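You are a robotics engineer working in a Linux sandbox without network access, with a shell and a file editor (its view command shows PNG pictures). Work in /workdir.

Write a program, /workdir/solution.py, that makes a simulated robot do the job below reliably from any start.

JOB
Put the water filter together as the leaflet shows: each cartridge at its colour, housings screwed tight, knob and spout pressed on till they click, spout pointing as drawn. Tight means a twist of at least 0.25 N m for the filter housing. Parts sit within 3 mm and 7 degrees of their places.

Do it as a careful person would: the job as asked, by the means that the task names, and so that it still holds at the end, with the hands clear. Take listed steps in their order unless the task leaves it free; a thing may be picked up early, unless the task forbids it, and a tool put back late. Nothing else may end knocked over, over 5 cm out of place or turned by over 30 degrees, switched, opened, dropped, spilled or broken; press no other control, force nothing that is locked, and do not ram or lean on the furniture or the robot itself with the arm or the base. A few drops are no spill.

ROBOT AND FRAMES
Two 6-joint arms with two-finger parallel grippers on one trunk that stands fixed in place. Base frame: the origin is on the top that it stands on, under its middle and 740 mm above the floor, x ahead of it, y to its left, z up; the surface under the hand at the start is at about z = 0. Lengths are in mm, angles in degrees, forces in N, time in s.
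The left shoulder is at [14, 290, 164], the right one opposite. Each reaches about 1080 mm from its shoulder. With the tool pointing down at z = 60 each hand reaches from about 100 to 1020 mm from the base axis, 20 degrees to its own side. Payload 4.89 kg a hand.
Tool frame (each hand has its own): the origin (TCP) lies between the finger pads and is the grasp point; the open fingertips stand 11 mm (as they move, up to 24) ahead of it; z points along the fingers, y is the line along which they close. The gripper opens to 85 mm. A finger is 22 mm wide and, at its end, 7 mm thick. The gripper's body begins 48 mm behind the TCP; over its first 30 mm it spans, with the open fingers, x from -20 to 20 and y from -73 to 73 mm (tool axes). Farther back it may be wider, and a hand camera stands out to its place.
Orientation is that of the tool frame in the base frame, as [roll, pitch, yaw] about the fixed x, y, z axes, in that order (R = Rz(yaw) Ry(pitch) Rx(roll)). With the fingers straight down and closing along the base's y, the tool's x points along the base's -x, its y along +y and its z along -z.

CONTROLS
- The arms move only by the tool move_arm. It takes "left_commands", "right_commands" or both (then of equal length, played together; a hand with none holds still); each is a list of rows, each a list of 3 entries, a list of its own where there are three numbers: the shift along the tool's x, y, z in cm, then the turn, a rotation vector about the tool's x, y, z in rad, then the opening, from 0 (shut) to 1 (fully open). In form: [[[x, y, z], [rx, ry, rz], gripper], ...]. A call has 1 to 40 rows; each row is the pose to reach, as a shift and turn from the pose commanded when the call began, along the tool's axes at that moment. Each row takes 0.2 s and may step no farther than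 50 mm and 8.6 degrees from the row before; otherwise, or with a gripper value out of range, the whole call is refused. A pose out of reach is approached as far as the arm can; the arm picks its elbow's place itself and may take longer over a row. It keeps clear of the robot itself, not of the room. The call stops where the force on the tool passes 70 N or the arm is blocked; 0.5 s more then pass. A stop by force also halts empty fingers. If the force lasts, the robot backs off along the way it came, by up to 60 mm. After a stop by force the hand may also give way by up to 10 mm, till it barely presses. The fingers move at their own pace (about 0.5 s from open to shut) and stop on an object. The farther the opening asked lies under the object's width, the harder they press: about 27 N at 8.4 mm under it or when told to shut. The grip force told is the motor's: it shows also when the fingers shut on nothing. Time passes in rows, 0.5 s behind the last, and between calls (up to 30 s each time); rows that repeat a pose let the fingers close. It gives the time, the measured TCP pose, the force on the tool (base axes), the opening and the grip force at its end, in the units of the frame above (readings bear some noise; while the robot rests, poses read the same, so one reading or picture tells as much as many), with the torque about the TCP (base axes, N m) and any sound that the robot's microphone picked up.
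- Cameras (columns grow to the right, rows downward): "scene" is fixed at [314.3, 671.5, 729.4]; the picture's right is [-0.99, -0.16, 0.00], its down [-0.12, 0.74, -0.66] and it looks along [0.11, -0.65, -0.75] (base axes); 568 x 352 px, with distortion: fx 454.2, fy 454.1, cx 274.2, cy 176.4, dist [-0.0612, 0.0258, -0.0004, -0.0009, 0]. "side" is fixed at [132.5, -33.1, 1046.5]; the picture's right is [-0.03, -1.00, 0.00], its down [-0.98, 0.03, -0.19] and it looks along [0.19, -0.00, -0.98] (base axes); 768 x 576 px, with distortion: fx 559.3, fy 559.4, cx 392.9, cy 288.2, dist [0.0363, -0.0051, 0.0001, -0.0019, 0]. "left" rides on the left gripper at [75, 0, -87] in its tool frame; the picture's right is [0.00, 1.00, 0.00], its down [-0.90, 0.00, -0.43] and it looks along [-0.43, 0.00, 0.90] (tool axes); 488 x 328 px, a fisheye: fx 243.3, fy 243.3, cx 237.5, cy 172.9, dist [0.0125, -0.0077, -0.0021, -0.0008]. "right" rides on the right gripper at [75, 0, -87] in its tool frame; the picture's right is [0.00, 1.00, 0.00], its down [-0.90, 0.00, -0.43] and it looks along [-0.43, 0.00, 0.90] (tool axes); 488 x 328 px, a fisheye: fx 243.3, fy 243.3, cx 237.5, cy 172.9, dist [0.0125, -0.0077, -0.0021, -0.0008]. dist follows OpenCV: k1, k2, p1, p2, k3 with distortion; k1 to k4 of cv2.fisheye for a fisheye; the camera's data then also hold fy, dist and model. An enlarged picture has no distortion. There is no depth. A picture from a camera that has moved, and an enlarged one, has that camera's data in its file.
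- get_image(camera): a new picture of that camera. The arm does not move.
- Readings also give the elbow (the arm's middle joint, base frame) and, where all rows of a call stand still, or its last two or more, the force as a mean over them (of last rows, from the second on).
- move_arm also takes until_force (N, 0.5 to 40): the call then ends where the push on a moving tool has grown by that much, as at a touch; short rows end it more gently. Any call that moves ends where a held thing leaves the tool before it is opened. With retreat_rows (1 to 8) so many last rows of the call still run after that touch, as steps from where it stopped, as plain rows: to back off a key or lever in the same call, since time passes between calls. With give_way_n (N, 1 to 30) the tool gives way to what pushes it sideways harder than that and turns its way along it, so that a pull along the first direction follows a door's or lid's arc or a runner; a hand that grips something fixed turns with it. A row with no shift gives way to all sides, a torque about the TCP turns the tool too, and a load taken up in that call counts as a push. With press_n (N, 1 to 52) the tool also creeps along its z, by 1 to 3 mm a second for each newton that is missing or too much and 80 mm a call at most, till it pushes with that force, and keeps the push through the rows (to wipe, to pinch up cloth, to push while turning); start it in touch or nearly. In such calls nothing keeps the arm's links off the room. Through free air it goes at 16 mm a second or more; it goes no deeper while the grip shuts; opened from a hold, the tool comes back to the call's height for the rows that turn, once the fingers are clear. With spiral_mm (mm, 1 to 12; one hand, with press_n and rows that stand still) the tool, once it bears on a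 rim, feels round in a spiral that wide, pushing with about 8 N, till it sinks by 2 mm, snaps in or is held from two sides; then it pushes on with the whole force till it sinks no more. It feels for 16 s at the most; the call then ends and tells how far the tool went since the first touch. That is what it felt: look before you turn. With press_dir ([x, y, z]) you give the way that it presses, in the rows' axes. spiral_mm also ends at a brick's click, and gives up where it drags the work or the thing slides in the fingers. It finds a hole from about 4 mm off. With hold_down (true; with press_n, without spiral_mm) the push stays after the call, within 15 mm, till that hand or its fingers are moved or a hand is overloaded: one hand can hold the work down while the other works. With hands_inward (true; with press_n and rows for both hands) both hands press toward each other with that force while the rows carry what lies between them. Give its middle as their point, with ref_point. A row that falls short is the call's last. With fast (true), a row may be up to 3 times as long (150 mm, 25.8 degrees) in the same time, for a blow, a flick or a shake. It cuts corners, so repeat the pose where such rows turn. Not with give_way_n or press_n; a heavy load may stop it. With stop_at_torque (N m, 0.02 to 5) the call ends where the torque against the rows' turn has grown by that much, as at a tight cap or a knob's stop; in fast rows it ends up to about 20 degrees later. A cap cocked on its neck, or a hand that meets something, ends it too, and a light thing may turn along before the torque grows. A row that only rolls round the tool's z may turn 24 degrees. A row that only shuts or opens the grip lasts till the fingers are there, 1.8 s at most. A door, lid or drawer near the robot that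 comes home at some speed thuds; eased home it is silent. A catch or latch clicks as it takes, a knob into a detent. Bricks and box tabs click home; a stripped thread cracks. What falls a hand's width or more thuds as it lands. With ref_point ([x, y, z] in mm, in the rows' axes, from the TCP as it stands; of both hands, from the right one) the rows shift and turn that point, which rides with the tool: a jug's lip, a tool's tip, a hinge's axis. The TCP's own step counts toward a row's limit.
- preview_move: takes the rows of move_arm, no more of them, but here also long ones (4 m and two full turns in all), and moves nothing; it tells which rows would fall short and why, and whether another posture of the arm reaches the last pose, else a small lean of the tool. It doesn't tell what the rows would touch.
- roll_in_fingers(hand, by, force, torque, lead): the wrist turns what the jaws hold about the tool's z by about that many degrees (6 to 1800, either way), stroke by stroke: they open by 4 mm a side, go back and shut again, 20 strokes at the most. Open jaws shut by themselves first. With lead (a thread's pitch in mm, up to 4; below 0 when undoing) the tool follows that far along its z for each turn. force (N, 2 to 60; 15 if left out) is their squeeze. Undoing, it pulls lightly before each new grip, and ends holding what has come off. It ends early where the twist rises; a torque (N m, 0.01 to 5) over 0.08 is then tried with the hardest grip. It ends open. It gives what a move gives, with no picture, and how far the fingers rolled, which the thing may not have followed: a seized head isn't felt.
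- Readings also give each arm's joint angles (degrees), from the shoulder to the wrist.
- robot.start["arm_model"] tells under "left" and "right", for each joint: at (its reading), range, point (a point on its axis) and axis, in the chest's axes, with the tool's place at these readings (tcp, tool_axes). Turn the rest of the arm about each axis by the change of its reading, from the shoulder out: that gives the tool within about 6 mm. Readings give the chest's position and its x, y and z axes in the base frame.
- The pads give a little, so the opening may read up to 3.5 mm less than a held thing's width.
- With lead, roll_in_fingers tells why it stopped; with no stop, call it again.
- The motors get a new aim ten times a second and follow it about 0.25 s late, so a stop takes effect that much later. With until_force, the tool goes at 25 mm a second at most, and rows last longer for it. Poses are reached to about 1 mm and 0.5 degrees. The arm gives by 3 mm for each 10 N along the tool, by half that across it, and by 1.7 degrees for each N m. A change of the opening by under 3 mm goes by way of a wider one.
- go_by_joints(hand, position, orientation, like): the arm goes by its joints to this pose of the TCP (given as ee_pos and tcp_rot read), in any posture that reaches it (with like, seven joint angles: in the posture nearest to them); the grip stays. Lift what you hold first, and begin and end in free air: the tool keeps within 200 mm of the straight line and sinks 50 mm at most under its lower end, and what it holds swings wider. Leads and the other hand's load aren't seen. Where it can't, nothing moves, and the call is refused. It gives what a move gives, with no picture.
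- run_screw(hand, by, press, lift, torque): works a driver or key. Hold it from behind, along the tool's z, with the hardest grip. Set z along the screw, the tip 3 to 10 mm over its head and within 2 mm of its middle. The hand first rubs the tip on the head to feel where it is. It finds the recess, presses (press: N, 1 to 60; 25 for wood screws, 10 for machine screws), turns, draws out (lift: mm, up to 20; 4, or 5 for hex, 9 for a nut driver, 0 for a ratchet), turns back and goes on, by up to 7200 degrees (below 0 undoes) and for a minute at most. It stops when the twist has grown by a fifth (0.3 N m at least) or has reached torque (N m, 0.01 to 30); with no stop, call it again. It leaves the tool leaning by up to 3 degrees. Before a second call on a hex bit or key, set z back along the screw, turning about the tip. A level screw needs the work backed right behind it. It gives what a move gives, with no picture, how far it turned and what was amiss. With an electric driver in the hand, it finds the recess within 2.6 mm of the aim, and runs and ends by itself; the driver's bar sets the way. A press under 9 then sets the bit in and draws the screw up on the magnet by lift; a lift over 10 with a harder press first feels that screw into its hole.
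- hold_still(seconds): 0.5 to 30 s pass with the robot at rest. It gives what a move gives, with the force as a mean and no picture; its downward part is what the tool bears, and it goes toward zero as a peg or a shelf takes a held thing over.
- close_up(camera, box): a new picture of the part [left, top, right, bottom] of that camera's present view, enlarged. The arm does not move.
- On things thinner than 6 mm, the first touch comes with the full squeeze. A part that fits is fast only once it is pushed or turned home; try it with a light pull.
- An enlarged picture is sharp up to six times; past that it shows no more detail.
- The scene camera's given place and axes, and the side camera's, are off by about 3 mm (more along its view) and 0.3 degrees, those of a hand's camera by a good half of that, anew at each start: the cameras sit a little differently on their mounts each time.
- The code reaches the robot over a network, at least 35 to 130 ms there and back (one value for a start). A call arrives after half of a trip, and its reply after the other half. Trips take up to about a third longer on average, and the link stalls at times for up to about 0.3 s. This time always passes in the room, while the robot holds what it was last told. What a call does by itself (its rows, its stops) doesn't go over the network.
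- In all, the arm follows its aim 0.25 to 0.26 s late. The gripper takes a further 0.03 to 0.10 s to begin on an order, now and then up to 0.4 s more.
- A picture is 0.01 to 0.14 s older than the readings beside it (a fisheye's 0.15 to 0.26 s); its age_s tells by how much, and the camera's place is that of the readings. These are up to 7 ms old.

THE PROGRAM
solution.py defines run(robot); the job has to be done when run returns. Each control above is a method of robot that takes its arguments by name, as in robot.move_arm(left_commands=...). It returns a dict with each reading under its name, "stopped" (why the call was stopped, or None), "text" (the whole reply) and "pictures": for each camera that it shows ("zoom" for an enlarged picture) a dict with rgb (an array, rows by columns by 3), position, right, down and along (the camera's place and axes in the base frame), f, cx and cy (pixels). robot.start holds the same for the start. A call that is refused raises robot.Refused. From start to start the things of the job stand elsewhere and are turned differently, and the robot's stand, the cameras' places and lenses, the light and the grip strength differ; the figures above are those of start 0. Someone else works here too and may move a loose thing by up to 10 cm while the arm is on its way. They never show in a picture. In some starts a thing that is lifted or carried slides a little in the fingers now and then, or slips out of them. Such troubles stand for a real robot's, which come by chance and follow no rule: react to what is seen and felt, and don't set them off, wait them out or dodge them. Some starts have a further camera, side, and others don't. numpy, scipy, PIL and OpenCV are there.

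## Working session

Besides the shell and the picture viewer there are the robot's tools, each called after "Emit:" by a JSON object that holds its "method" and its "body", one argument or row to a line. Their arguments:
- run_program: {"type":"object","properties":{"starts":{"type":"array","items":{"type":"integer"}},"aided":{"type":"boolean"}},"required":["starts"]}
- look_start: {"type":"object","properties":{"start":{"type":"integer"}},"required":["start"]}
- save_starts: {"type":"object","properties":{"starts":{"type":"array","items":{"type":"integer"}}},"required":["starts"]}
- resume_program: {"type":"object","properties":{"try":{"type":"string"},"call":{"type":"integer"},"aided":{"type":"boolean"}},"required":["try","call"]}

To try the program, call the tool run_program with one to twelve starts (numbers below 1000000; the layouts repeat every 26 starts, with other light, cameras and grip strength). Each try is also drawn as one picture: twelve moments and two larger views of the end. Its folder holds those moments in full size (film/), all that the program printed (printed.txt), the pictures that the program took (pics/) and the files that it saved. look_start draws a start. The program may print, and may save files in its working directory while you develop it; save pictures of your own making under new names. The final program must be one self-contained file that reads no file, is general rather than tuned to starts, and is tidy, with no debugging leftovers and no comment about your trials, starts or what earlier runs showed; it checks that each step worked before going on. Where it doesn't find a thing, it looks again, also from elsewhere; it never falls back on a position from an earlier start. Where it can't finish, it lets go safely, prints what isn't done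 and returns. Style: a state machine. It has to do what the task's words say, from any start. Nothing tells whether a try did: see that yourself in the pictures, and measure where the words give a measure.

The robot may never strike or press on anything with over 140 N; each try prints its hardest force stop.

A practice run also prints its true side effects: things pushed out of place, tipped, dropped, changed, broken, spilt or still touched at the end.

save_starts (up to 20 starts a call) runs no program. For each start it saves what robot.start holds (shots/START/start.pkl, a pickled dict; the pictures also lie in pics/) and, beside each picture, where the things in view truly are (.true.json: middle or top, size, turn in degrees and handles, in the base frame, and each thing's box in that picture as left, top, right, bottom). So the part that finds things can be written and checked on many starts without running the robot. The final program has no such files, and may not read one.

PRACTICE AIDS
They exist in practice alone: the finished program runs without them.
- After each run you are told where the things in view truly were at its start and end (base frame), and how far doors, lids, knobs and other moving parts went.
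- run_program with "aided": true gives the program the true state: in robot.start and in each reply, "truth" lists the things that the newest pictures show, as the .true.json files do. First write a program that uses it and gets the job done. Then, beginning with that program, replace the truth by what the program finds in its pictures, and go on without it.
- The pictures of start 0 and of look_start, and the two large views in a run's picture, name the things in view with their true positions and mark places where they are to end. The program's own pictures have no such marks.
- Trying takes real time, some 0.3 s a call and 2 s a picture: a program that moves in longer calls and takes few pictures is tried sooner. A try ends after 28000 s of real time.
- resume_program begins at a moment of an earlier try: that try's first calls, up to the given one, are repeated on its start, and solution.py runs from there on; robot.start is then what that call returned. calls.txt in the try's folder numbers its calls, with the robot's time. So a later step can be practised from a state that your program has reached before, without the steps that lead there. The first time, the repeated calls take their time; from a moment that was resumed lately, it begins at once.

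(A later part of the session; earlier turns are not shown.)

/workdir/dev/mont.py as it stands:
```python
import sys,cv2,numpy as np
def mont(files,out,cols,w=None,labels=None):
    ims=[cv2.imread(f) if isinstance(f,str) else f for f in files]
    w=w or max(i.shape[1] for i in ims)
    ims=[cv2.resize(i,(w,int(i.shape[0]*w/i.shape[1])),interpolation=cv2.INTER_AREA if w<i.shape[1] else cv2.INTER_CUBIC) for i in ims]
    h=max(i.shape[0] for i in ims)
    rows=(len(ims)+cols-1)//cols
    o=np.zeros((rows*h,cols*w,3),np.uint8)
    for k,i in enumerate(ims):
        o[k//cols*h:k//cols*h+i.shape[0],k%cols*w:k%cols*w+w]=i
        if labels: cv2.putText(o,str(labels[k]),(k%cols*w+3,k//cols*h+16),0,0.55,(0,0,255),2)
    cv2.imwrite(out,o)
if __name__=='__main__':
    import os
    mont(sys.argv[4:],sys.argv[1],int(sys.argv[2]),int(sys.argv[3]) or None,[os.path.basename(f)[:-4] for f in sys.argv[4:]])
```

View /workdir/pics/m1.png

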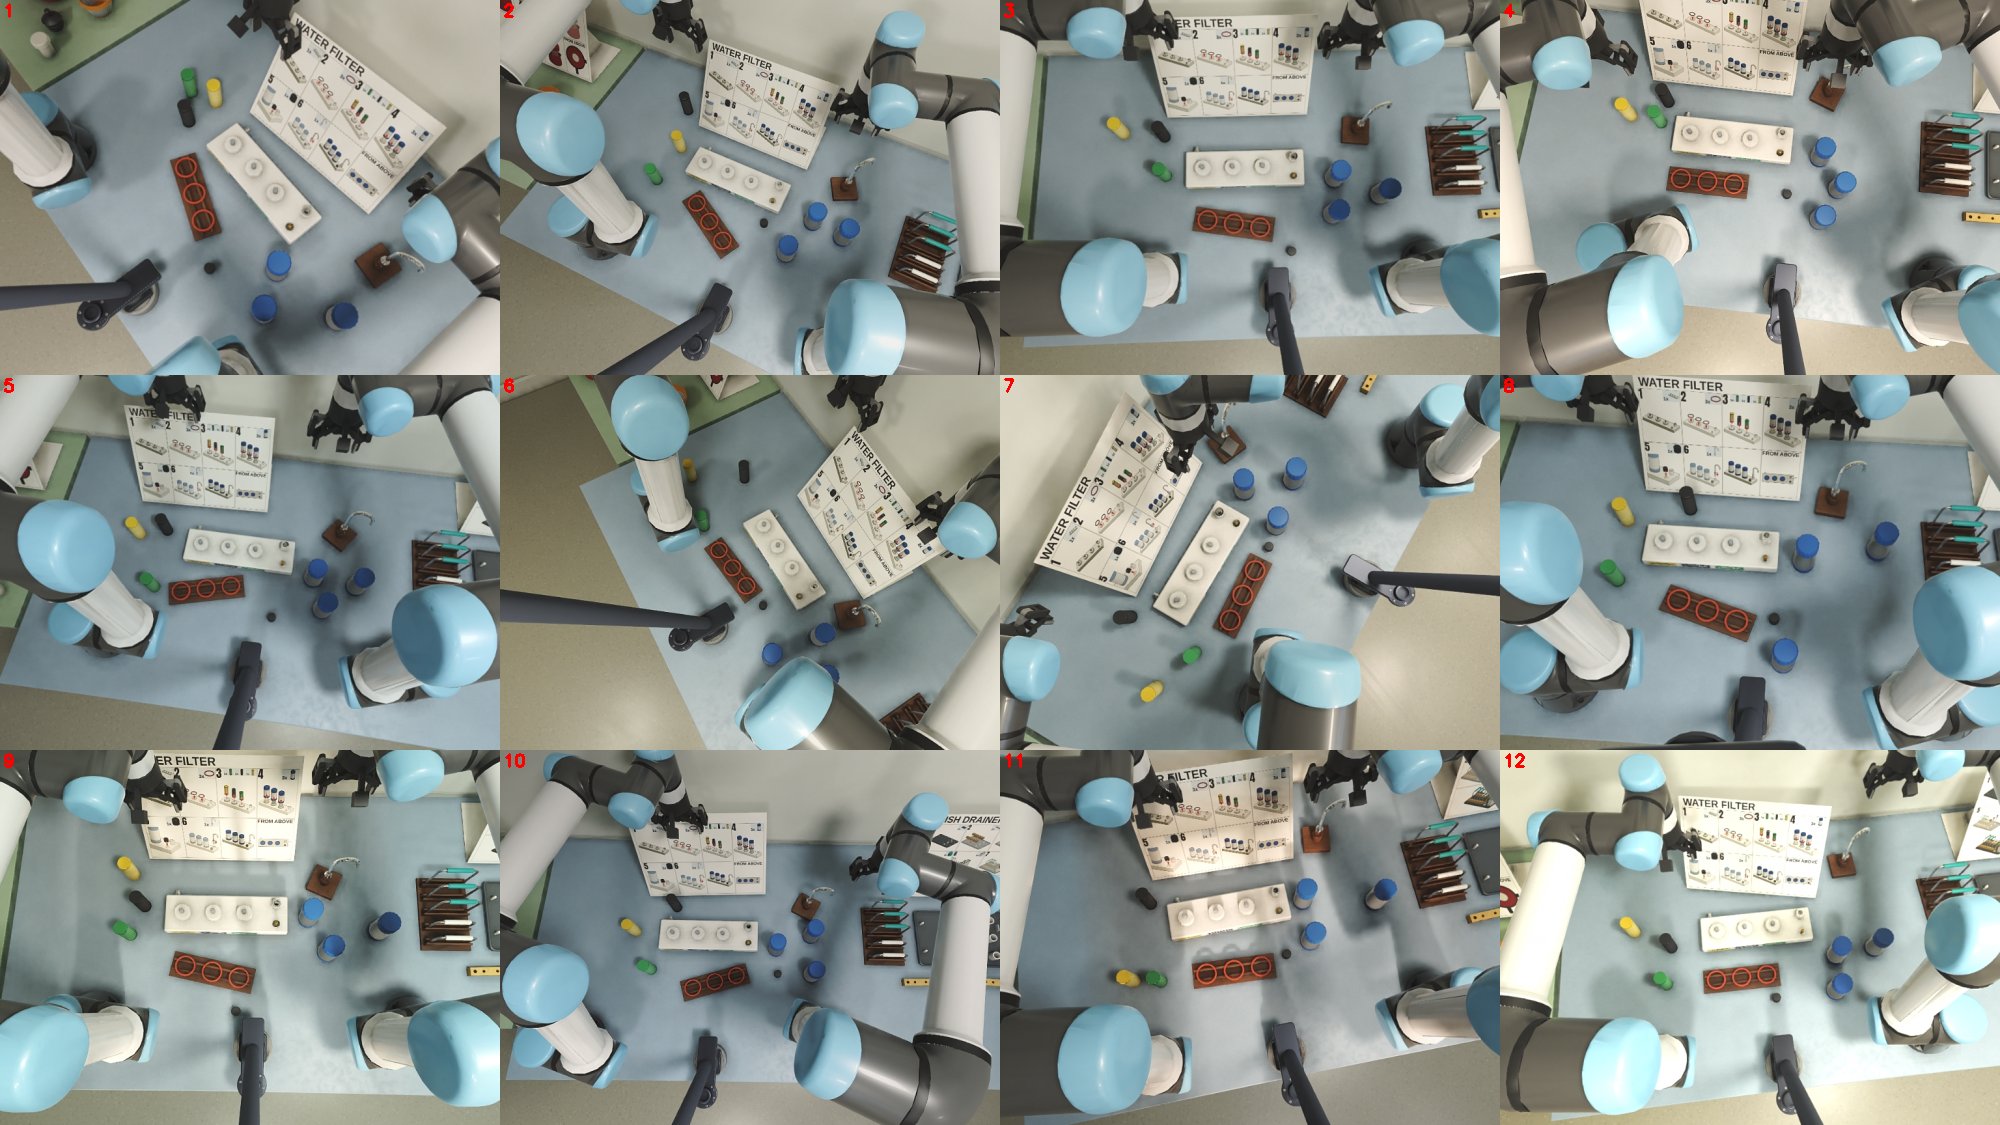

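View /workdir/pics/m3.png

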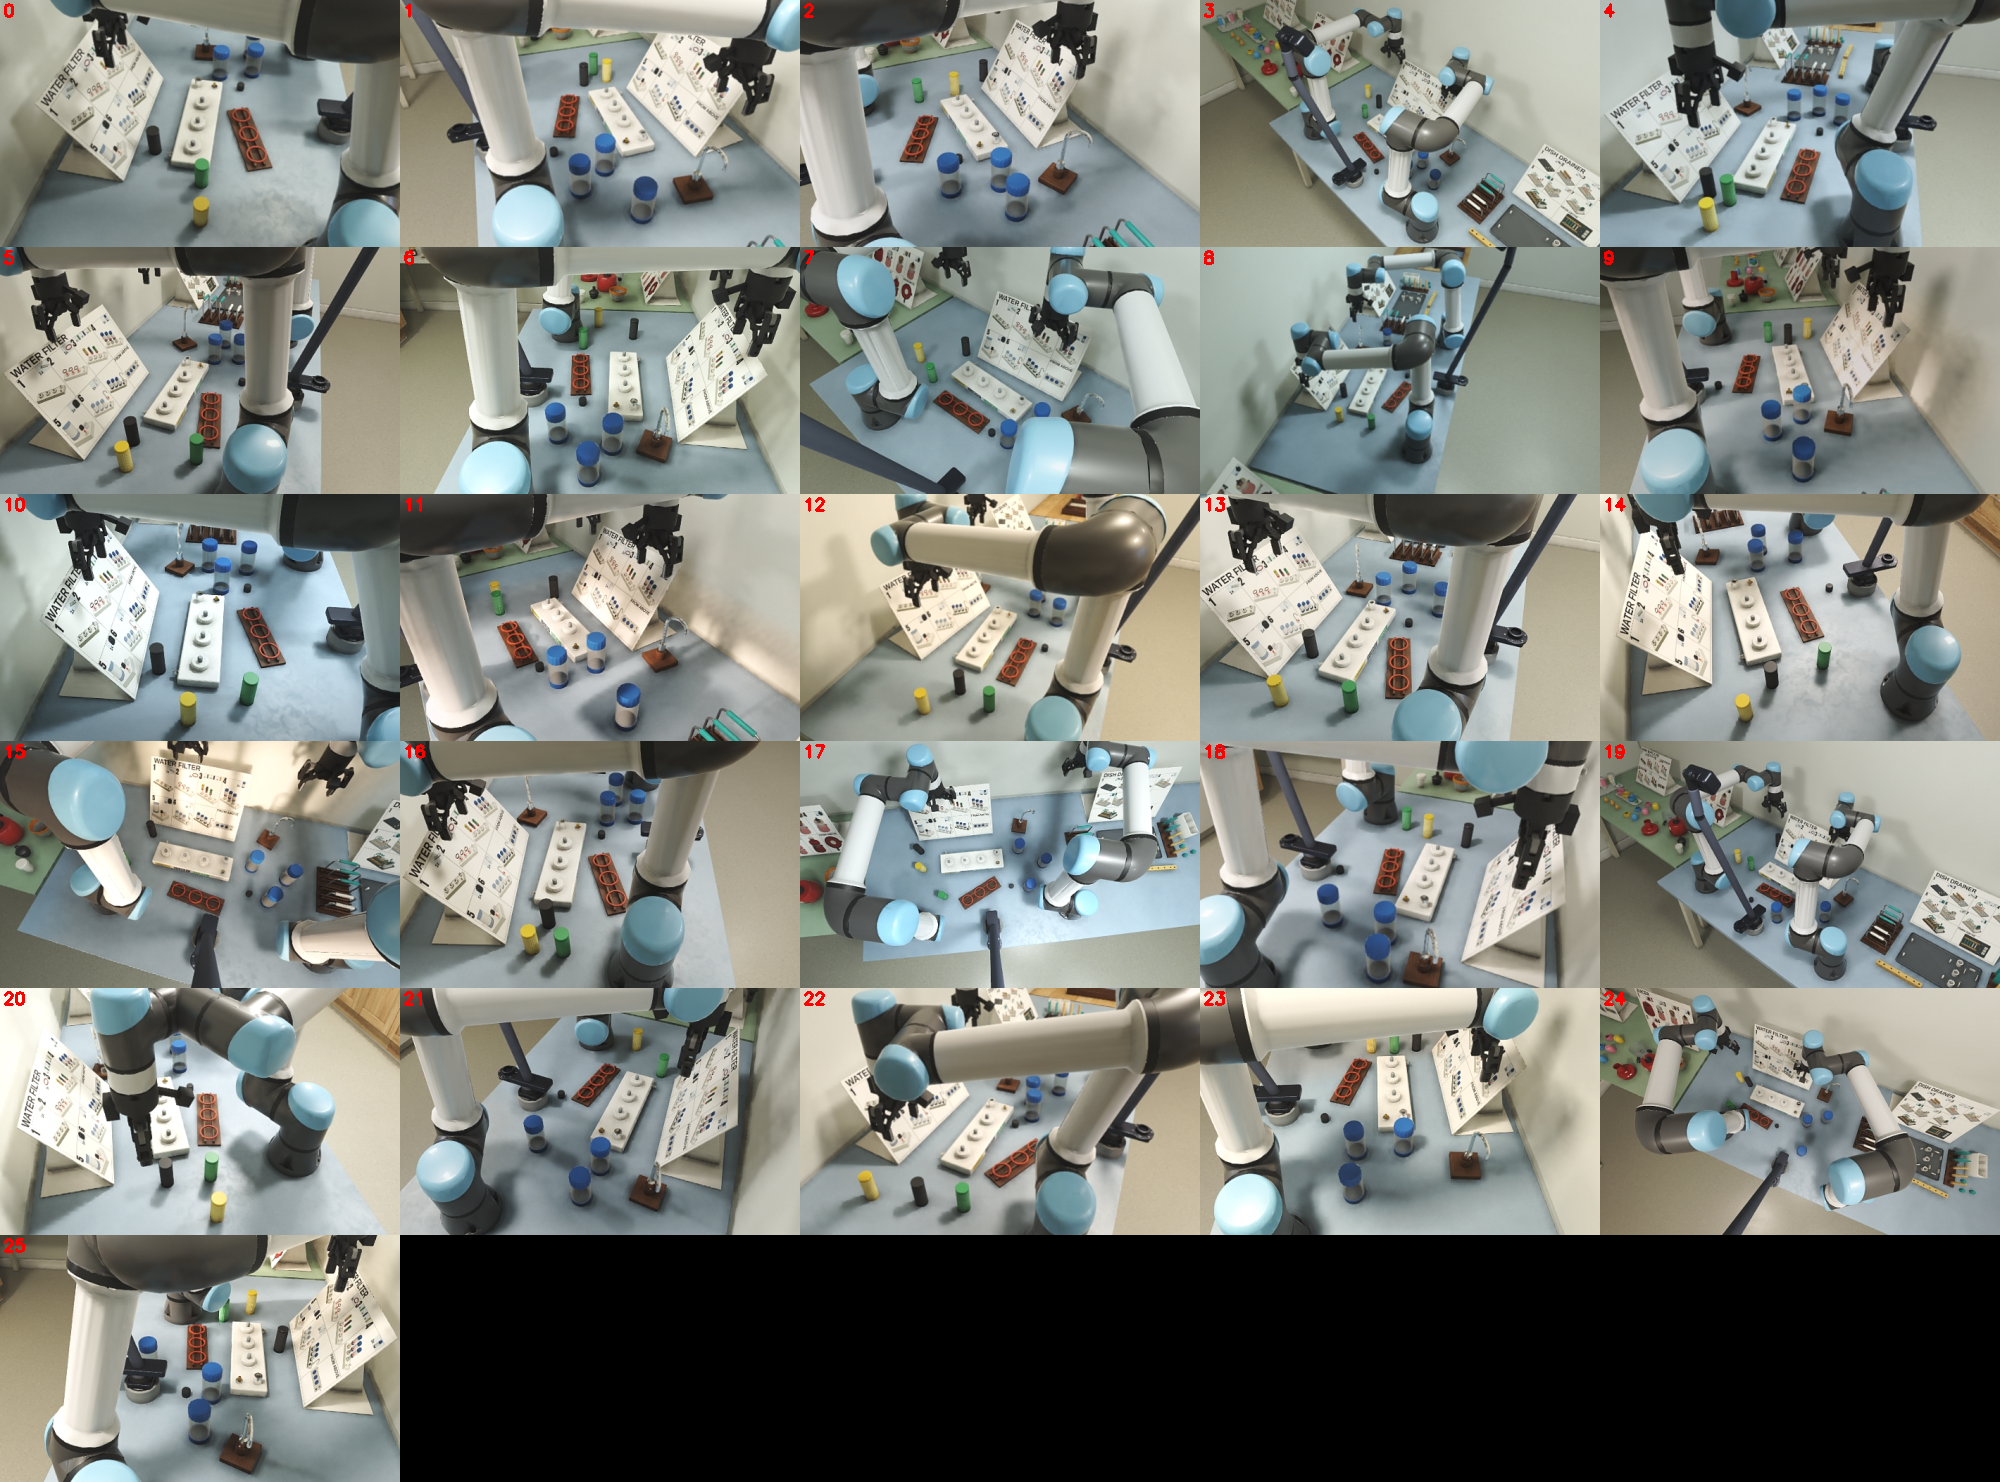

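```bash
cd /workdir && cat > dev/lib0.py <<'E'
import numpy as np, cv2, time, pickle
from scipy.spatial.transform import Rotation as Rot
def rpy(a): return Rot.from_euler('xyz',a,degrees=True).as_matrix()
DOWN=rpy([180,0,180])
def Rz(a): return Rot.from_euler('z',a,degrees=True).as_matrix()
def Ry(a): return Rot.from_euler('y',a,degrees=True).as_matrix()
def Rx(a): return Rot.from_euler('x',a,degrees=True).as_matrix()
class Arm:
    def __init__(s,robot,side):
        s.r=robot; s.side=side; s.last=robot.start; s.sync(robot.start); s.g=min(1,robot.start[side+'_finger_gap']/85)
    def sync(s,rep):
        s.p=np.array(rep[s.side+'_ee_pos'],float); s.R=rpy(rep[s.side+'_tcp_rot'])
    def rows(s,p,R,g,step=40,rstep=8,n=None):
        d=s.R.T@(np.array(p,float)-s.p); rv=Rot.from_matrix(s.R.T@R).as_rotvec()
        n=n or max(1,int(np.ceil(np.linalg.norm(d)/step)),int(np.ceil(np.degrees(np.linalg.norm(rv))/rstep)))
        return [[(d*k/n/10).tolist(),(rv*k/n).tolist(),float(g)] for k in range(1,n+1)]
    def go(s,p=None,R=None,g=None,step=40,rstep=8,hold=0,n=None,v=False,**kw):
        p=s.p if p is None else np.array(p,float); R=s.R if R is None else R; g=s.g if g is None else g
        rows=s.rows(p,R,g,step,rstep,n); rows+= [rows[-1]]*hold
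        rep=s.r.move_arm(**{s.side+'_commands':rows},**kw)
        s.last=rep; s.g=g
        if rep['stopped'] or kw: s.sync(rep)
        else: s.p=p; s.R=R
        if v or rep['stopped']: print(rep['text'])
        else: print(s.side,'->',np.round(p,1),'got',rep[s.side+'_ee_pos'],rep[s.side+'_tcp_rot'],'F',rep[s.side+'_ft_force'],'gap',rep[s.side+'_finger_gap'],'t',rep['time_s'],list(rep.get('pictures',{})))
        return rep
    def cam_to(s,c,R):
        return s.go(np.array(c)-R@np.array([75,0,-87.]),R)
def save(pic,name):
    cv2.imwrite(name+'.png',pic['rgb'][:,:,::-1]); pickle.dump(pic,open(name+'.pkl','wb'))
E
cat dev/lib0.py > solution.py; cat >> solution.py <<'E'
def run(robot):
    L=Arm(robot,'left'); Rr=Arm(robot,'right')
    print(robot.start.get('truth'))
    t=time.time()
    L.go([500,55,330],DOWN,v=True); print(time.time()-t)
    print({k:type(v) for k,v in L.last.items()})
    R=Ry(-30)@DOWN
    L.cam_to([400,55,330],R)
    t=time.time()
    save(robot.get_image(camera='left')['pictures']['left'],'leaf');print(time.time()-t)
    k=0
    for y in (60,140,220):
        pass
    for box in ([80,50,244,170],[244,50,408,170],[80,150,244,270],[244,150,408,270]):
        t=time.time()
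        r=robot.close_up(camera='left',box=box); print(time.time()-t); save(r['pictures']['zoom'],f'leafz{k}'); k+=1
    print(r['text'],{a:(b if a!='rgb' else b.shape) for a,b in r['pictures']['zoom'].items()})
    L.go([330,300,330],DOWN)
    save(robot.close_up(camera='side',box=[211,14,462,173])['pictures']['zoom'],'leafside')
    L.cam_to([250,50,220],Ry(-10)@DOWN)
    save(robot.get_image(camera='left')['pictures']['left'],'base')
    for k,box in enumerate(([40,70,244,230],[244,70,448,230])):
        save(robot.close_up(camera='left',box=box)['pictures']['zoom'],f'basez{k}')
E
```

```text
(no output)
```

Emit:
{"method": "run_program", "body": {
  "starts": [0],
  "aided": true
}}

```text
start 0: the program ran to its end; ended at 8 s after 13 calls; force stops 0; side effects: none; picture: runs/003_start0/film.png
truly, at the start (base frame, mm): filter seal middle [230.0, 134.0, 20.0], turned 110.0 degrees; sediment cartridge middle [355.0, 342.0, 45.0], turned 109.0 degrees; filter seal middle [256.0, 64.0, 20.0], turned 110.0 degrees; carbon cartridge middle [513.0, 152.0, 45.0], turned 80.0 degrees; filter seal middle [281.0, -7.0, 20.0], turned 110.0 degrees; mineral cartridge middle [368.0, 237.0, 45.0], turned -97.0 degrees; filter housing middle [257.0, -235.0, 59.0], turned 13.0 degrees; filter housing middle [266.0, -335.0, 59.0], turned -7.0 degrees; filter housing middle [368.0, -203.0, 59.0], turned -31.0 degrees; filter spout middle [448.0, -347.0, 101.0], turned -60.0 degrees; filter tap knob middle [292.0, -147.0, 12.0], turned -73.0 degrees; water filter leaflet middle [661.0, 55.0, 133.0], turned -91.0 degrees; spout holder middle [433.0, -322.0, 23.0], turned -85.0 degrees; water filter base middle [413.0, 30.0, 32.0], turned -90.0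 degrees; tall plate hoop middle [506.0, -580.0, 64.0], turned -90.0 degrees; tall plate hoop middle [464.0, -580.0, 64.0], turned -90.0 degrees
truly, at the end (base frame, mm): filter seal middle [230.0, 134.0, 20.0], turned 110.0 degrees; sediment cartridge middle [355.0, 342.0, 45.0], turned 109.0 degrees; filter seal middle [256.0, 64.0, 20.0], turned 110.0 degrees; carbon cartridge middle [513.0, 152.0, 45.0], turned 80.0 degrees; filter seal middle [281.0, -7.0, 20.0], turned 110.0 degrees; mineral cartridge middle [368.0, 237.0, 45.0], turned -97.0 degrees; filter housing middle [257.0, -235.0, 59.0], turned 13.0 degrees; filter housing middle [266.0, -335.0, 59.0], turned -7.0 degrees; filter housing middle [368.0, -203.0, 59.0], turned -31.0 degrees; filter spout middle [448.0, -347.0, 101.0], turned -60.0 degrees; filter tap knob middle [292.0, -147.0, 12.0], turned -73.0 degrees; water filter base middle [413.0, 30.0, 32.0], turned -90.0 degrees; seal board middle [256.0, 64.0, 9.0], turned -70.0 degrees; water filter leaflet middle [661.0, 55.0, 133.0], turned -91.0 degrees; spout holder middle [433.0, -322.0, 23.0], turned -85.0 degrees; tall plate hoop middle [506.0, -580.0, 64.0], turned -90.0 degrees
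11.0], 'yaw': -90.0, 'tilt': 2, 'foot_top_z': [8.0, 119.0]}, {'name': 'tall plate hoop', 'centre': [464.0, -580.0, 64.0], 'size': [107.0, 12.0, 111.0], 'yaw': -90.0, 'tilt': 2, 'foot_top_z': [8.0, 119.0]}]
time_s: 1.2
left_ee_pos: [501.5, 53.7, 328.1]
left_tcp_rot: [180.0, 0.2, -180.0]
left_ft_force: [0.7, 0.0, 0.2]
left_moment: [0.0, -0.02, 0.03]
left_finger_gap: 85.1
left_gripper_force: 0.0
left_joint angles: [26.2, 8.9, 0.0, 83.2, 92.2, 90.1, 26.2]
left_elbow: [114.4, 385.1, 583.6]
right_ee_pos: [497.2, -260.0, 318.5]
right_tcp_rot: [-180.0, 0.0, 180.0]
right_ft_force: [0.5, 0.2, 0.0]
right_moment: [0.03, -0.03, -0.03]
right_finger_gap: 85.1
right_gripper_force: 0.0
right_joint angles: [3.4, -6.1, 0.0, 99.9, 93.8, 90.0, 3.4]
right_elbow: [15.5, -413.8, 587.3]
left joints allow a turn about the tool's z of: [200.0, -140.0]
chest position: [-0.0, 0.1, 164.1]
chest axes: [[1.0, 0.0, 0.0], [0.0, 1.0, 0.0], [0.0, 0.0, 1.0]]
1.5983703136444092
{'stopped': <class 'NoneType'>, 'text': <class 'str'>, 'time_s': <class 'float'>, 'left_ee_pos': <class 'list'>, 'left_tcp_rot': <class 'list'>, 'left_ft_force': <class 'list'>, 'left_moment': <class 'list'>, 'left_finger_gap': <class 'float'>, 'left_gripper_force': <class 'float'>, 'left_joint angles': <class 'list'>, 'left_elbow': <class 'list'>, 'right_ee_pos': <class 'list'>, 'right_tcp_rot': <class 'list'>, 'right_ft_force': <class 'list'>, 'right_moment': <class 'list'>, 'right_finger_gap': <class 'float'>, 'right_gripper_force': <class 'float'>, 'right_joint angles': <class 'list'>, 'right_elbow': <class 'list'>, "left joints allow a turn about the tool's z of": <class 'list'>, 'chest position': <class 'list'>, 'chest axes': <class 'list'>, 'truth': <class 'list'>, 'pictures': <class 'dict'>}
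left -> [508.5  55.  292.2] got [507.7, 55.7, 292.8] [-180.0, 29.8, -180.0] F [0.6, 0.1, 0.6] gap 85.1 t 2.6 []
1.812058448791504
1.0800211429595947
1.0856926441192627
1.151139736175537
1.2351419925689697
2.30 times; it has an f, cx and cy of its own {'position': array([398.7,  55.6, 329.4]), 'right': array([-0.0013,  1.    ,  0.0015]), 'down': array([ 5.671e-01, -4.000e-04,  8.236e-01]), 'along': array([ 0.8236,  0.0019, -0.5671]), 'f': 558.5, 'cx': -15.0, 'cy': 132.2, 'age_s': 0.215, 'rgb': (488, 488, 3)}
left -> [330. 300. 330.] got [332.2, 301.2, 331.7] [-179.5, 0.4, 179.7] F [-0.8, -0.3, 0.2] gap 85.1 t 5.2 []
left -> [339.   50.  147.3] got [340.1, 51.7, 147.6] [179.6, 10.1, 179.9] F [0.6, 0.2, -0.2] gap 85.1 t 7.5 []
```

```bash
cd /workdir && ls runs/003_start0 runs/003_start0/pics; cat runs/003_start0/calls.txt | cut -c1-200; D=runs/003_start0; python3 dev/mont.py pics/m1.png 3 660 $D/leafz1.png $D/leafz0.png $D/leaf.png $D/leafz3.png $D/leafz2.png $D/leafside.png; python3 -c "
import cv2; i=cv2.imread('pics/m1.png'); cv2.imwrite('pics/m1.png',i[::-1,::-1])"
```

```text
runs/003_start0:
base.pkl
base.png
basez0.pkl
basez0.png
basez1.pkl
basez1.png
calls.txt
film
film.png
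leaf.pkl
leaf.png
leafside.pkl
leafside.png
leafz0.pkl
leafz0.png
leafz1.pkl
leafz1.png
leafz2.pkl
leafz2.png
leafz3.pkl
leafz3.png
pics
printed.txt
solution.py

runs/003_start0/pics:
000_left.json
000_left.png
000_right.json
000_right.png
000_scene.json
000_scene.png
000_side.json
000_side.png
003_left.json
003_left.png
004_zoom.json
004_zoom.png
005_zoom.json
005_zoom.png
006_zoom.json
006_zoom.png
007_zoom.json
007_zoom.png
010_zoom.json
010_zoom.png
012_left.json
012_left.png
013_zoom.json
013_zoom.png
014_zoom.json
014_zoom.png
1 1.2 s move_arm
2 2.6 s move_arm
3 2.7 s get_image
4 2.8 s close_up
5 2.9 s close_up
6 2.9 s close_up
7 3.0 s close_up
8 5.2 s move_arm
9 5.3 s close_up
10 7.5 s move_arm
11 7.6 s get_image
12 7.6 s close_up
13 7.7 s close_up
```

View /workdir/pics/m1.png

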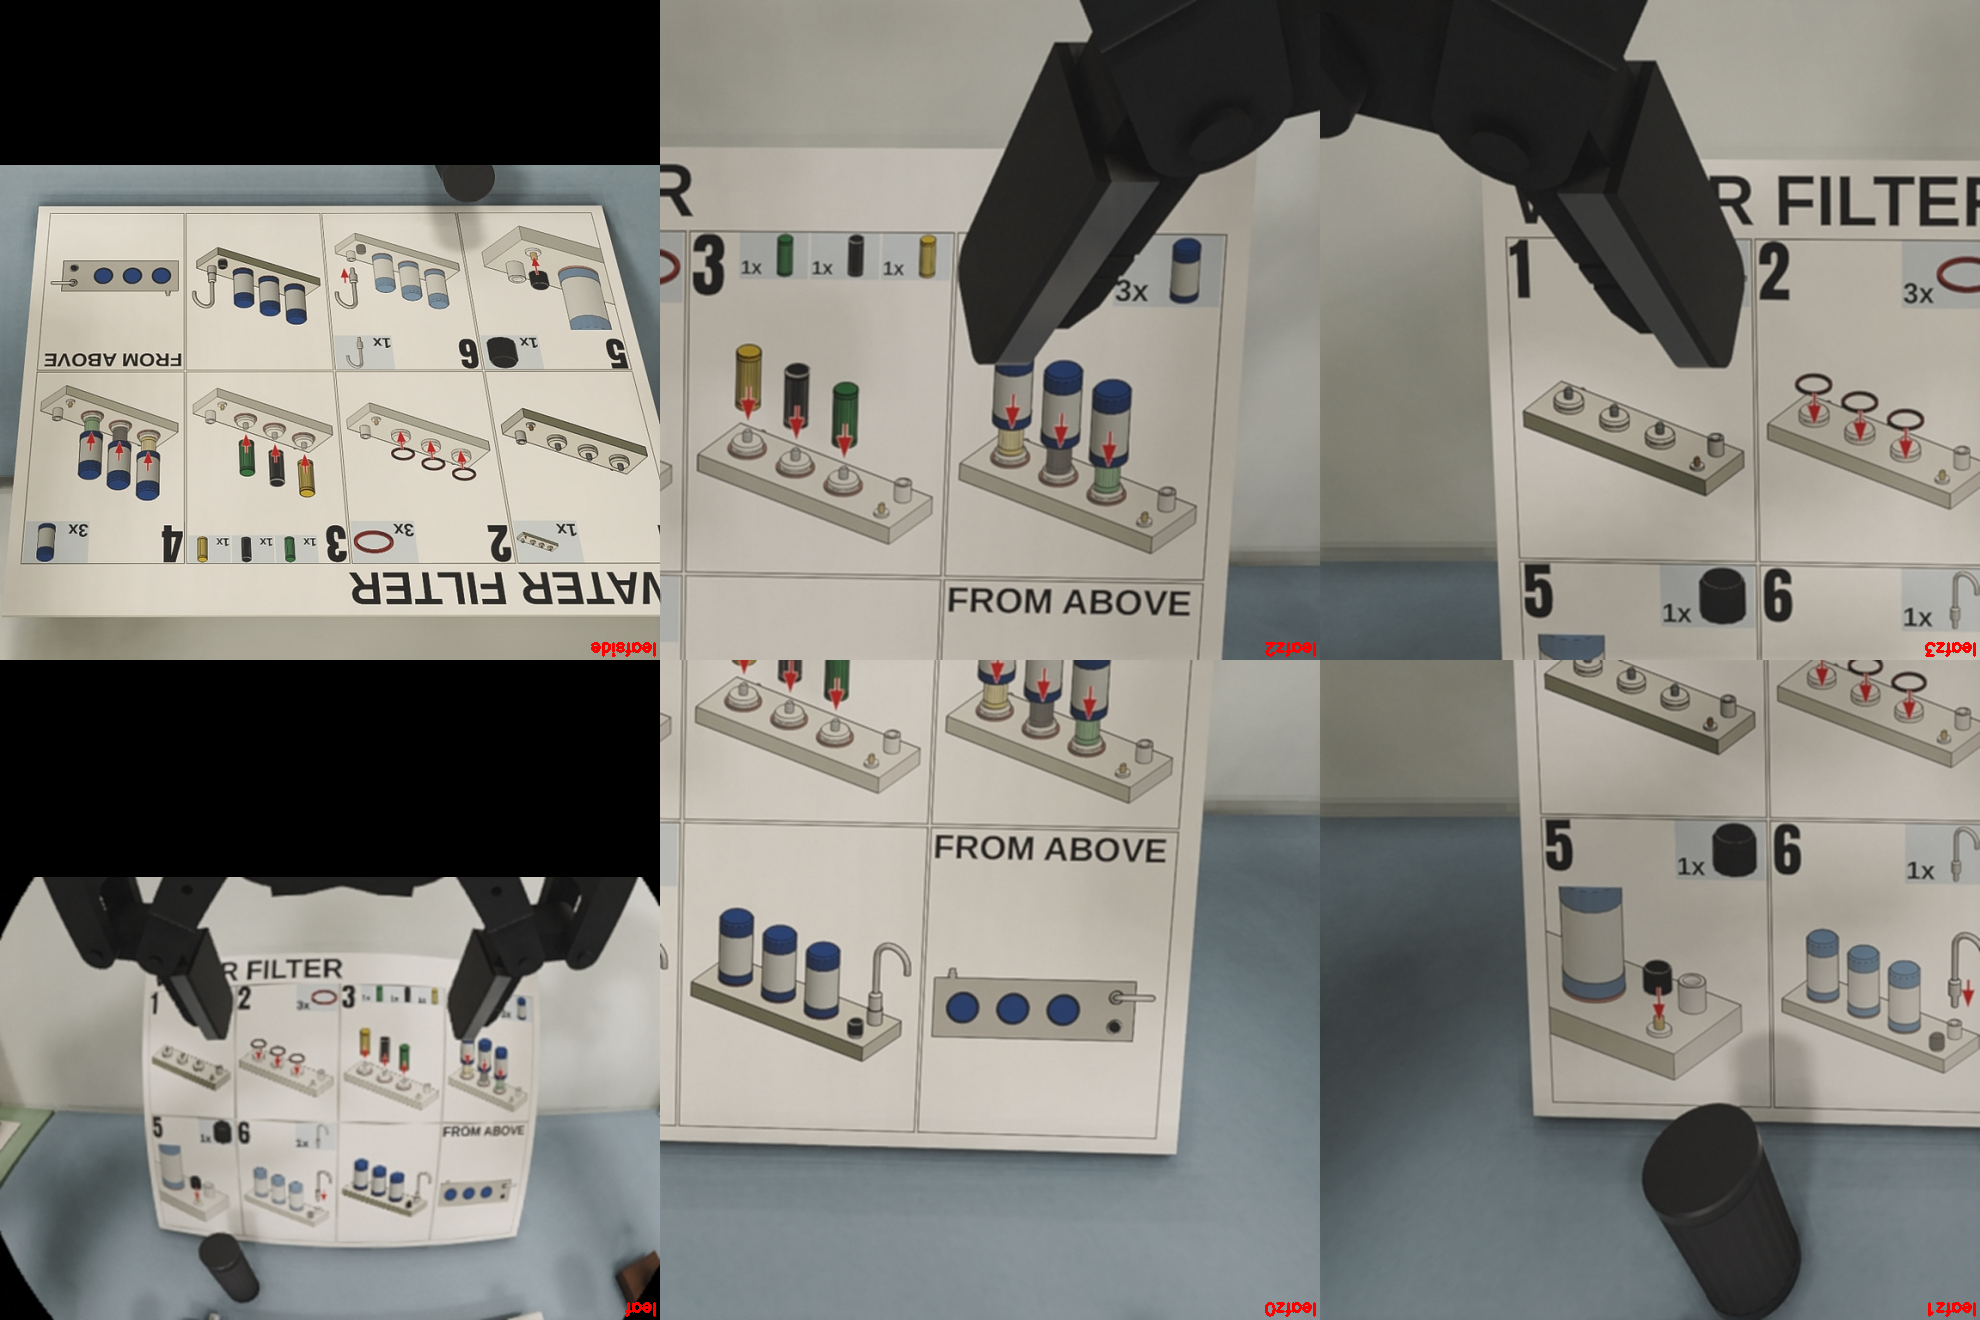

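```bash
cd /workdir && D=runs/003_start0; python3 dev/mont.py pics/m1.png 3 660 $D/basez0.png $D/basez1.png $D/base.png; python3 -c "
import cv2; i=cv2.imread('pics/m1.png'); cv2.imwrite('pics/m1.png',i[::-1,::-1])"
```

```text
(no output)
```

View /workdir/pics/m1.png

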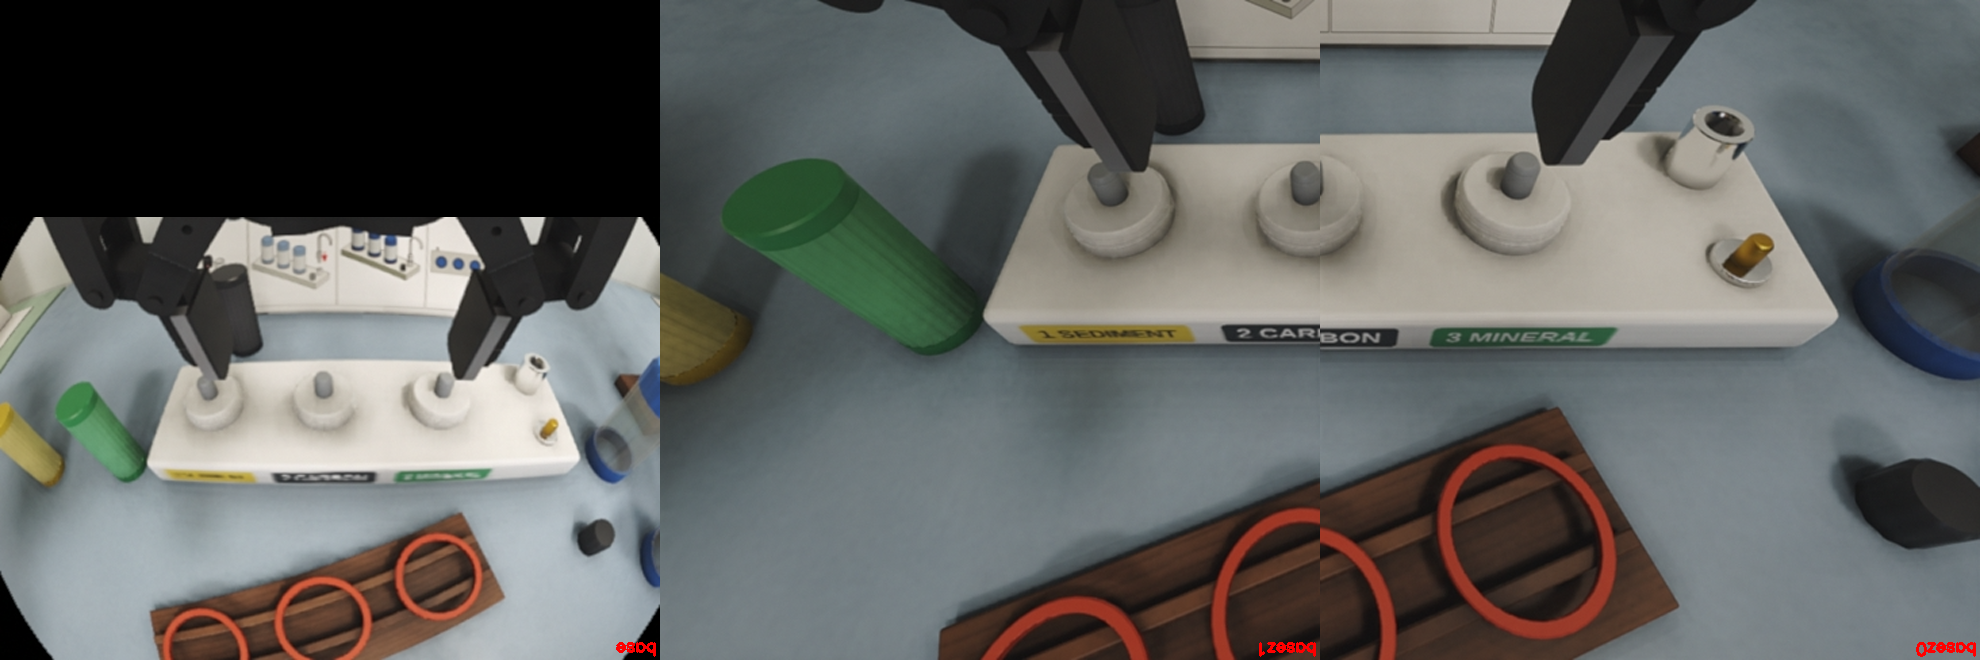

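View /workdir/runs/003_start0/film.png

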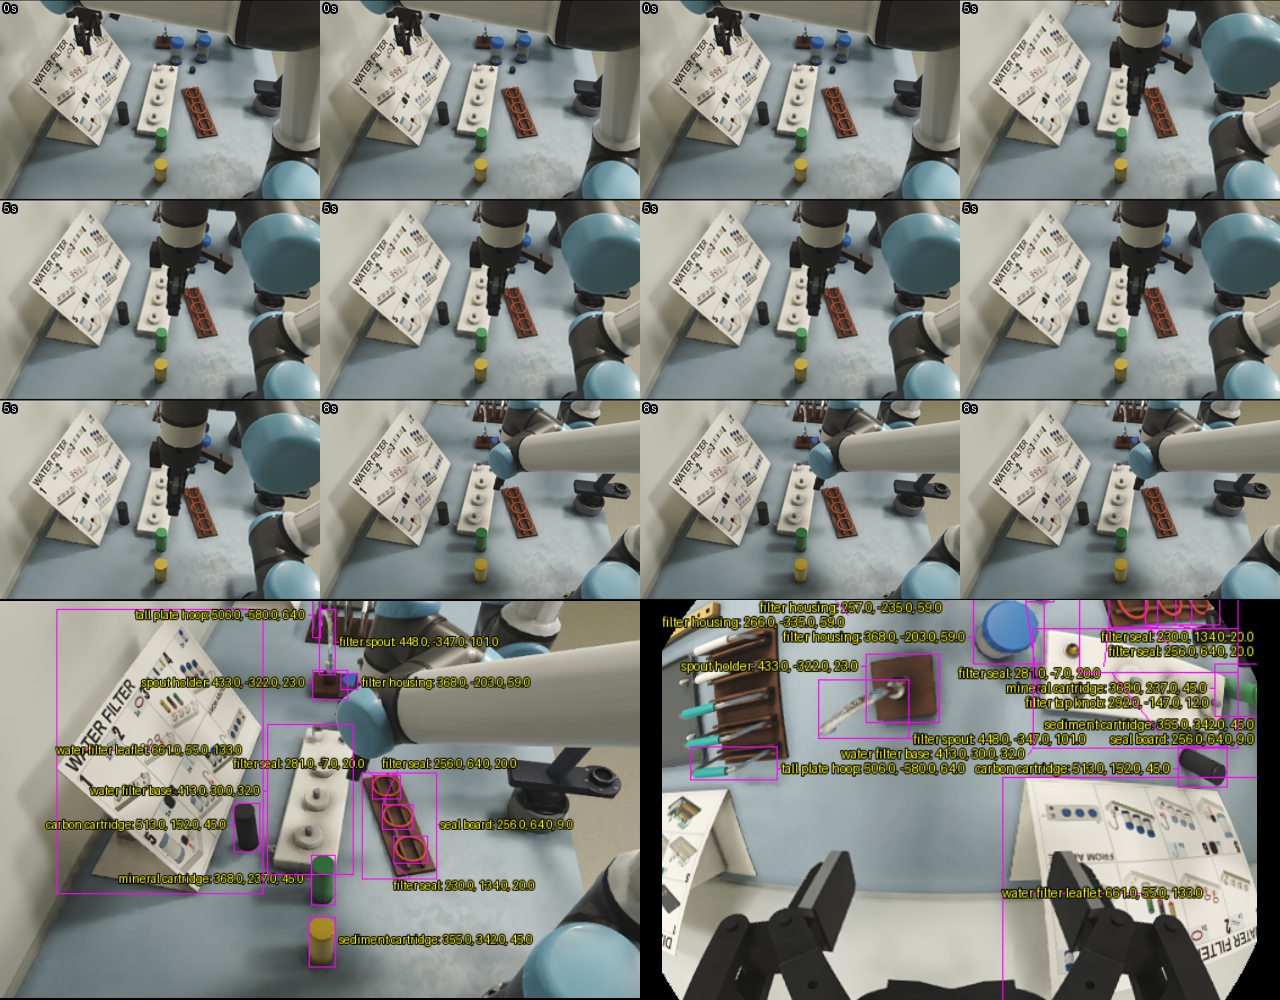

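```bash
cd /workdir && cat >> dev/lib0.py <<'E'
CAMP=np.array([75,0,-87.]); 
CAMR=np.array([[0,1,0],[-0.9022,0,-0.4313],[-0.4313,0,0.9022]]).T
def fish(pc,k):
    r=np.hypot(pc[0],pc[1]); th=np.arctan2(r,pc[2]); d=k['dist']
    td=th*(1+d[0]*th**2+d[1]*th**4+d[2]*th**6+d[3]*th**8)
    return np.array([k['cx']+k['f']*td*pc[0]/max(r,1e-9),k['cy']+k['fy']*td*pc[1]/max(r,1e-9)])
def zoom(arm,P,size,name):
    k=arm.r.start['pictures'][arm.side]
    pc=CAMR.T@(arm.R.T@(np.array(P)-arm.p)-CAMP)
    u=fish(pc,k); h=max(k['f']*size/2/np.linalg.norm(pc),20)
    H,W=k['rgb'].shape[:2]
    box=[int(max(0,u[0]-h)),int(max(0,u[1]-h)),int(min(W,u[0]+h)),int(min(H,u[1]+h))]
    r=arm.r.close_up(camera=arm.side,box=box); print(name,box,r['text'][:12],r['pictures']['zoom']['rgb'].shape)
    save(r['pictures']['zoom'],name); return r['pictures']['zoom']
def view(arm,P,dist,elev,az=0,off=0):
    """camera at dist from P, looking down at elev deg, heading az; off: deg by which the axis points beyond P"""
    e=np.radians(elev); d=Rz(az)@np.array([np.cos(e),0,-np.sin(e)])
    R=Rz(az)@Ry(elev-off-64.45)@DOWN
    c=np.array(P)-dist*d
    arm.go(c-R@CAMP,R,hold=3)
E
cat dev/lib0.py > solution.py; cat >> solution.py <<'E'
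def run(robot):
    L=Arm(robot,'left'); R=Arm(robot,'right')
    L.go([330,350,330],DOWN)
    # base, from above and from the front
    R.go([400,-100,330],DOWN)
    view(R,[408,-115,40],230,90,0,20)
    zoom(R,[408,-115,40],110,'top_end')
    view(R,[408,-30,40],230,90,0,20)
    zoom(R,[408,-20,40],80,'top_n3')
    view(R,[408,60,40],230,90,0,20)
    zoom(R,[408,65,40],80,'top_n2')
    zoom(R,[408,150,40],130,'top_n1')
    view(R,[408,-20,40],260,35,0,22)
    zoom(R,[408,-20,40],70,'obl_n3')
    zoom(R,[408,-115,40],90,'obl_end')
    R.go(R.p+[0,0,120])
    R.go([300,-300,330],DOWN)
    view(R,[433,-330,110],300,35,20,22)
    zoom(R,[440,-335,110],200,'obl_spout')
    zoom(R,[433,-322,50],70,'obl_spout_low')
    zoom(R,[368,-203,60],140,'obl_hous')
    R.go([400,-300,350],DOWN)
    view(R,[440,-335,150],200,90,0,20)
    zoom(R,[440,-335,150],110,'top_spout')
    view(R,[292,-147,12],280,90,0,20)
    zoom(R,[292,-147,12],50,'top_knob')
    zoom(R,[257,-235,100],100,'top_hous')
    zoom(R,[281,-7,20],100,'top_seal')
E
```

```text
(no output)
```

Emit:
{"method": "run_program", "body": {
  "starts": [0]
}}

```text
start 0: the program ran to its end; ended at 26 s after 25 calls; force stops 0; side effects: none; picture: runs/004_start0/film.png
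truly, at the start (base frame, mm): filter seal middle [230.0, 134.0, 20.0], turned 110.0 degrees; sediment cartridge middle [355.0, 342.0, 45.0], turned 109.0 degrees; filter seal middle [256.0, 64.0, 20.0], turned 110.0 degrees; carbon cartridge middle [513.0, 152.0, 45.0], turned 80.0 degrees; filter seal middle [281.0, -7.0, 20.0], turned 110.0 degrees; mineral cartridge middle [368.0, 237.0, 45.0], turned -97.0 degrees; filter housing middle [257.0, -235.0, 59.0], turned 13.0 degrees; filter housing middle [266.0, -335.0, 59.0], turned -7.0 degrees; filter housing middle [368.0, -203.0, 59.0], turned -31.0 degrees; filter spout middle [448.0, -347.0, 101.0], turned -60.0 degrees; filter tap knob middle [292.0, -147.0, 12.0], turned -73.0 degrees; water filter leaflet middle [661.0, 55.0, 133.0], turned -91.0 degrees; spout holder middle [433.0, -322.0, 23.0], turned -85.0 degrees; water filter base middle [413.0, 30.0, 32.0], turned -90.0 degrees; tall plate hoop middle [506.0, -580.0, 64.0], turned -90.0 degrees; tall plate hoop middle [464.0, -580.0, 64.0], turned -90.0 degrees
truly, at the end (base frame, mm): filter seal middle [230.0, 134.0, 20.0], turned 110.0 degrees; sediment cartridge middle [355.0, 342.0, 45.0], turned 109.0 degrees; filter seal middle [256.0, 64.0, 20.0], turned 110.0 degrees; carbon cartridge middle [513.0, 152.0, 45.0], turned 80.0 degrees; filter seal middle [281.0, -7.0, 20.0], turned 110.0 degrees; mineral cartridge middle [368.0, 237.0, 45.0], turned -97.0 degrees; filter housing middle [257.0, -235.0, 59.0], turned 13.0 degrees; filter housing middle [266.0, -335.0, 59.0], turned -7.0 degrees; filter housing middle [368.0, -203.0, 59.0], turned -31.0 degrees; filter spout middle [448.0, -347.0, 101.0], turned -60.0 degrees; filter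 tap knob middle [292.0, -147.0, 12.0], turned -73.0 degrees; water filter base middle [413.0, 30.0, 32.0], turned -90.0 degrees; spout holder middle [433.0, -322.0, 23.0], turned -85.0 degrees; seal board middle [256.0, 64.0, 9.0], turned -70.0 degrees; water filter leaflet middle [661.0, 55.0, 133.0], turned -91.0 degrees
left -> [330. 350. 330.] got [328.4, 349.6, 328.9] [-179.9, 0.1, 180.0] F [0.4, 0.0, 0.8] gap 85.1 t 2.8 []
right -> [ 400. -100.  330.] got [397.9, -98.7, 329.8] [-179.9, 0.0, 180.0] F [0.6, -0.1, 0.6] gap 85.1 t 4.5 []
right -> [ 474.2 -115.   176.2] got [476.3, -114.3, 174.5] [-180.0, -5.6, -179.9] F [-0.8, 0.2, 1.1] gap 85.1 t 6.6 []
top_end [179, 29, 295, 146] 3.50 times;  (488, 488, 3)
right -> [474.2 -30.  176.2] got [474.3, -29.4, 177.5] [-180.0, -5.5, -179.9] F [-0.3, -0.9, -0.5] gap 85.1 t 8.5 []
top_n3 [206, 45, 290, 130] 4.89 times;  (488, 488, 3)
right -> [474.2  60.  176.2] got [472.8, 61.0, 177.4] [-180.0, -5.5, -179.9] F [-0.1, -0.1, 1.1] gap 85.1 t 10.3 []
top_n2 [200, 45, 285, 130] 4.91 times;  (488, 488, 3)
top_n1 [266, 27, 394, 155] 2.64 times;  (488, 488, 3)
right -> [309.8 -20.  193.6] got [308.5, -18.7, 192.7] [179.8, 51.6, 179.9] F [-0.1, 0.6, 0.6] gap 85.1 t 13.3 []
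obl_n3 [204, 46, 270, 112] 6.24 times;  (488, 488, 3)
obl_end [110, 43, 189, 122] 4.53 times;  (488, 488, 3)
right -> [309.8 -20.  313.6] got [310.3, -18.3, 314.6] [179.8, 51.5, 179.9] F [0.1, -0.4, 0.3] gap 85.1 t 14.8 []
right -> [ 300. -300.  330.] got [299.2, -297.7, 330.0] [179.9, 0.1, -179.8] F [0.3, -0.6, -0.8] gap 85.1 t 17.1 []
right -> [ 309.9 -374.8  286.5] got [306.1, -342.9, 303.9] [177.4, 29.9, -169.8] F [-1.0, 0.0, 0.4] gap 85.1 t 18.9 []
obl_spout [151, 1, 311, 161] 2.36 times;  (488, 488, 3)
obl_spout_low [218, 19, 268, 70] 7.04 times;  (488, 488, 3)
obl_hous [295, 0, 393, 96] 2.81 times;  (488, 488, 3)
right -> [ 400. -300.  350.] got [421.2, -278.2, 322.9] [-174.5, -20.7, 171.1] F [1.3, 0.8, 0.0] gap 85.1 t 21.2 []
right -> [ 506.2 -335.   256.2] got [481.1, -332.7, 200.8] [-174.3, -26.5, 170.4] F [-0.3, -0.4, 0.3] gap 85.1 t 23.2 []
top_spout [170, 20, 304, 154] 3.00 times;  (488, 488, 3)
right -> [ 358.2 -147.   198.2] got [344.9, -130.6, 186.4] [-174.3, -26.5, 170.4] F [-1.3, -0.8, 0.4] gap 85.1 t 25.9 []
top_knob [215, 66, 259, 109] 7.48 times;  (488, 488, 3)
top_hous [72, 0, 186, 108] 2.46 times;  (488, 488, 3)
top_seal [316, 45, 396, 124] 3.87 times;  (488, 488, 3)
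```

```bash
cd /workdir && D=runs/004_start0; python3 dev/mont.py pics/m1.png 4 488 $D/top_end.png $D/top_n3.png $D/top_n2.png $D/top_n1.png $D/obl_n3.png $D/obl_end.png $D/obl_spout.png $D/obl_spout_low.png $D/obl_hous.png $D/top_spout.png $D/top_knob.png $D/top_seal.png
```

```text
(no output)
```

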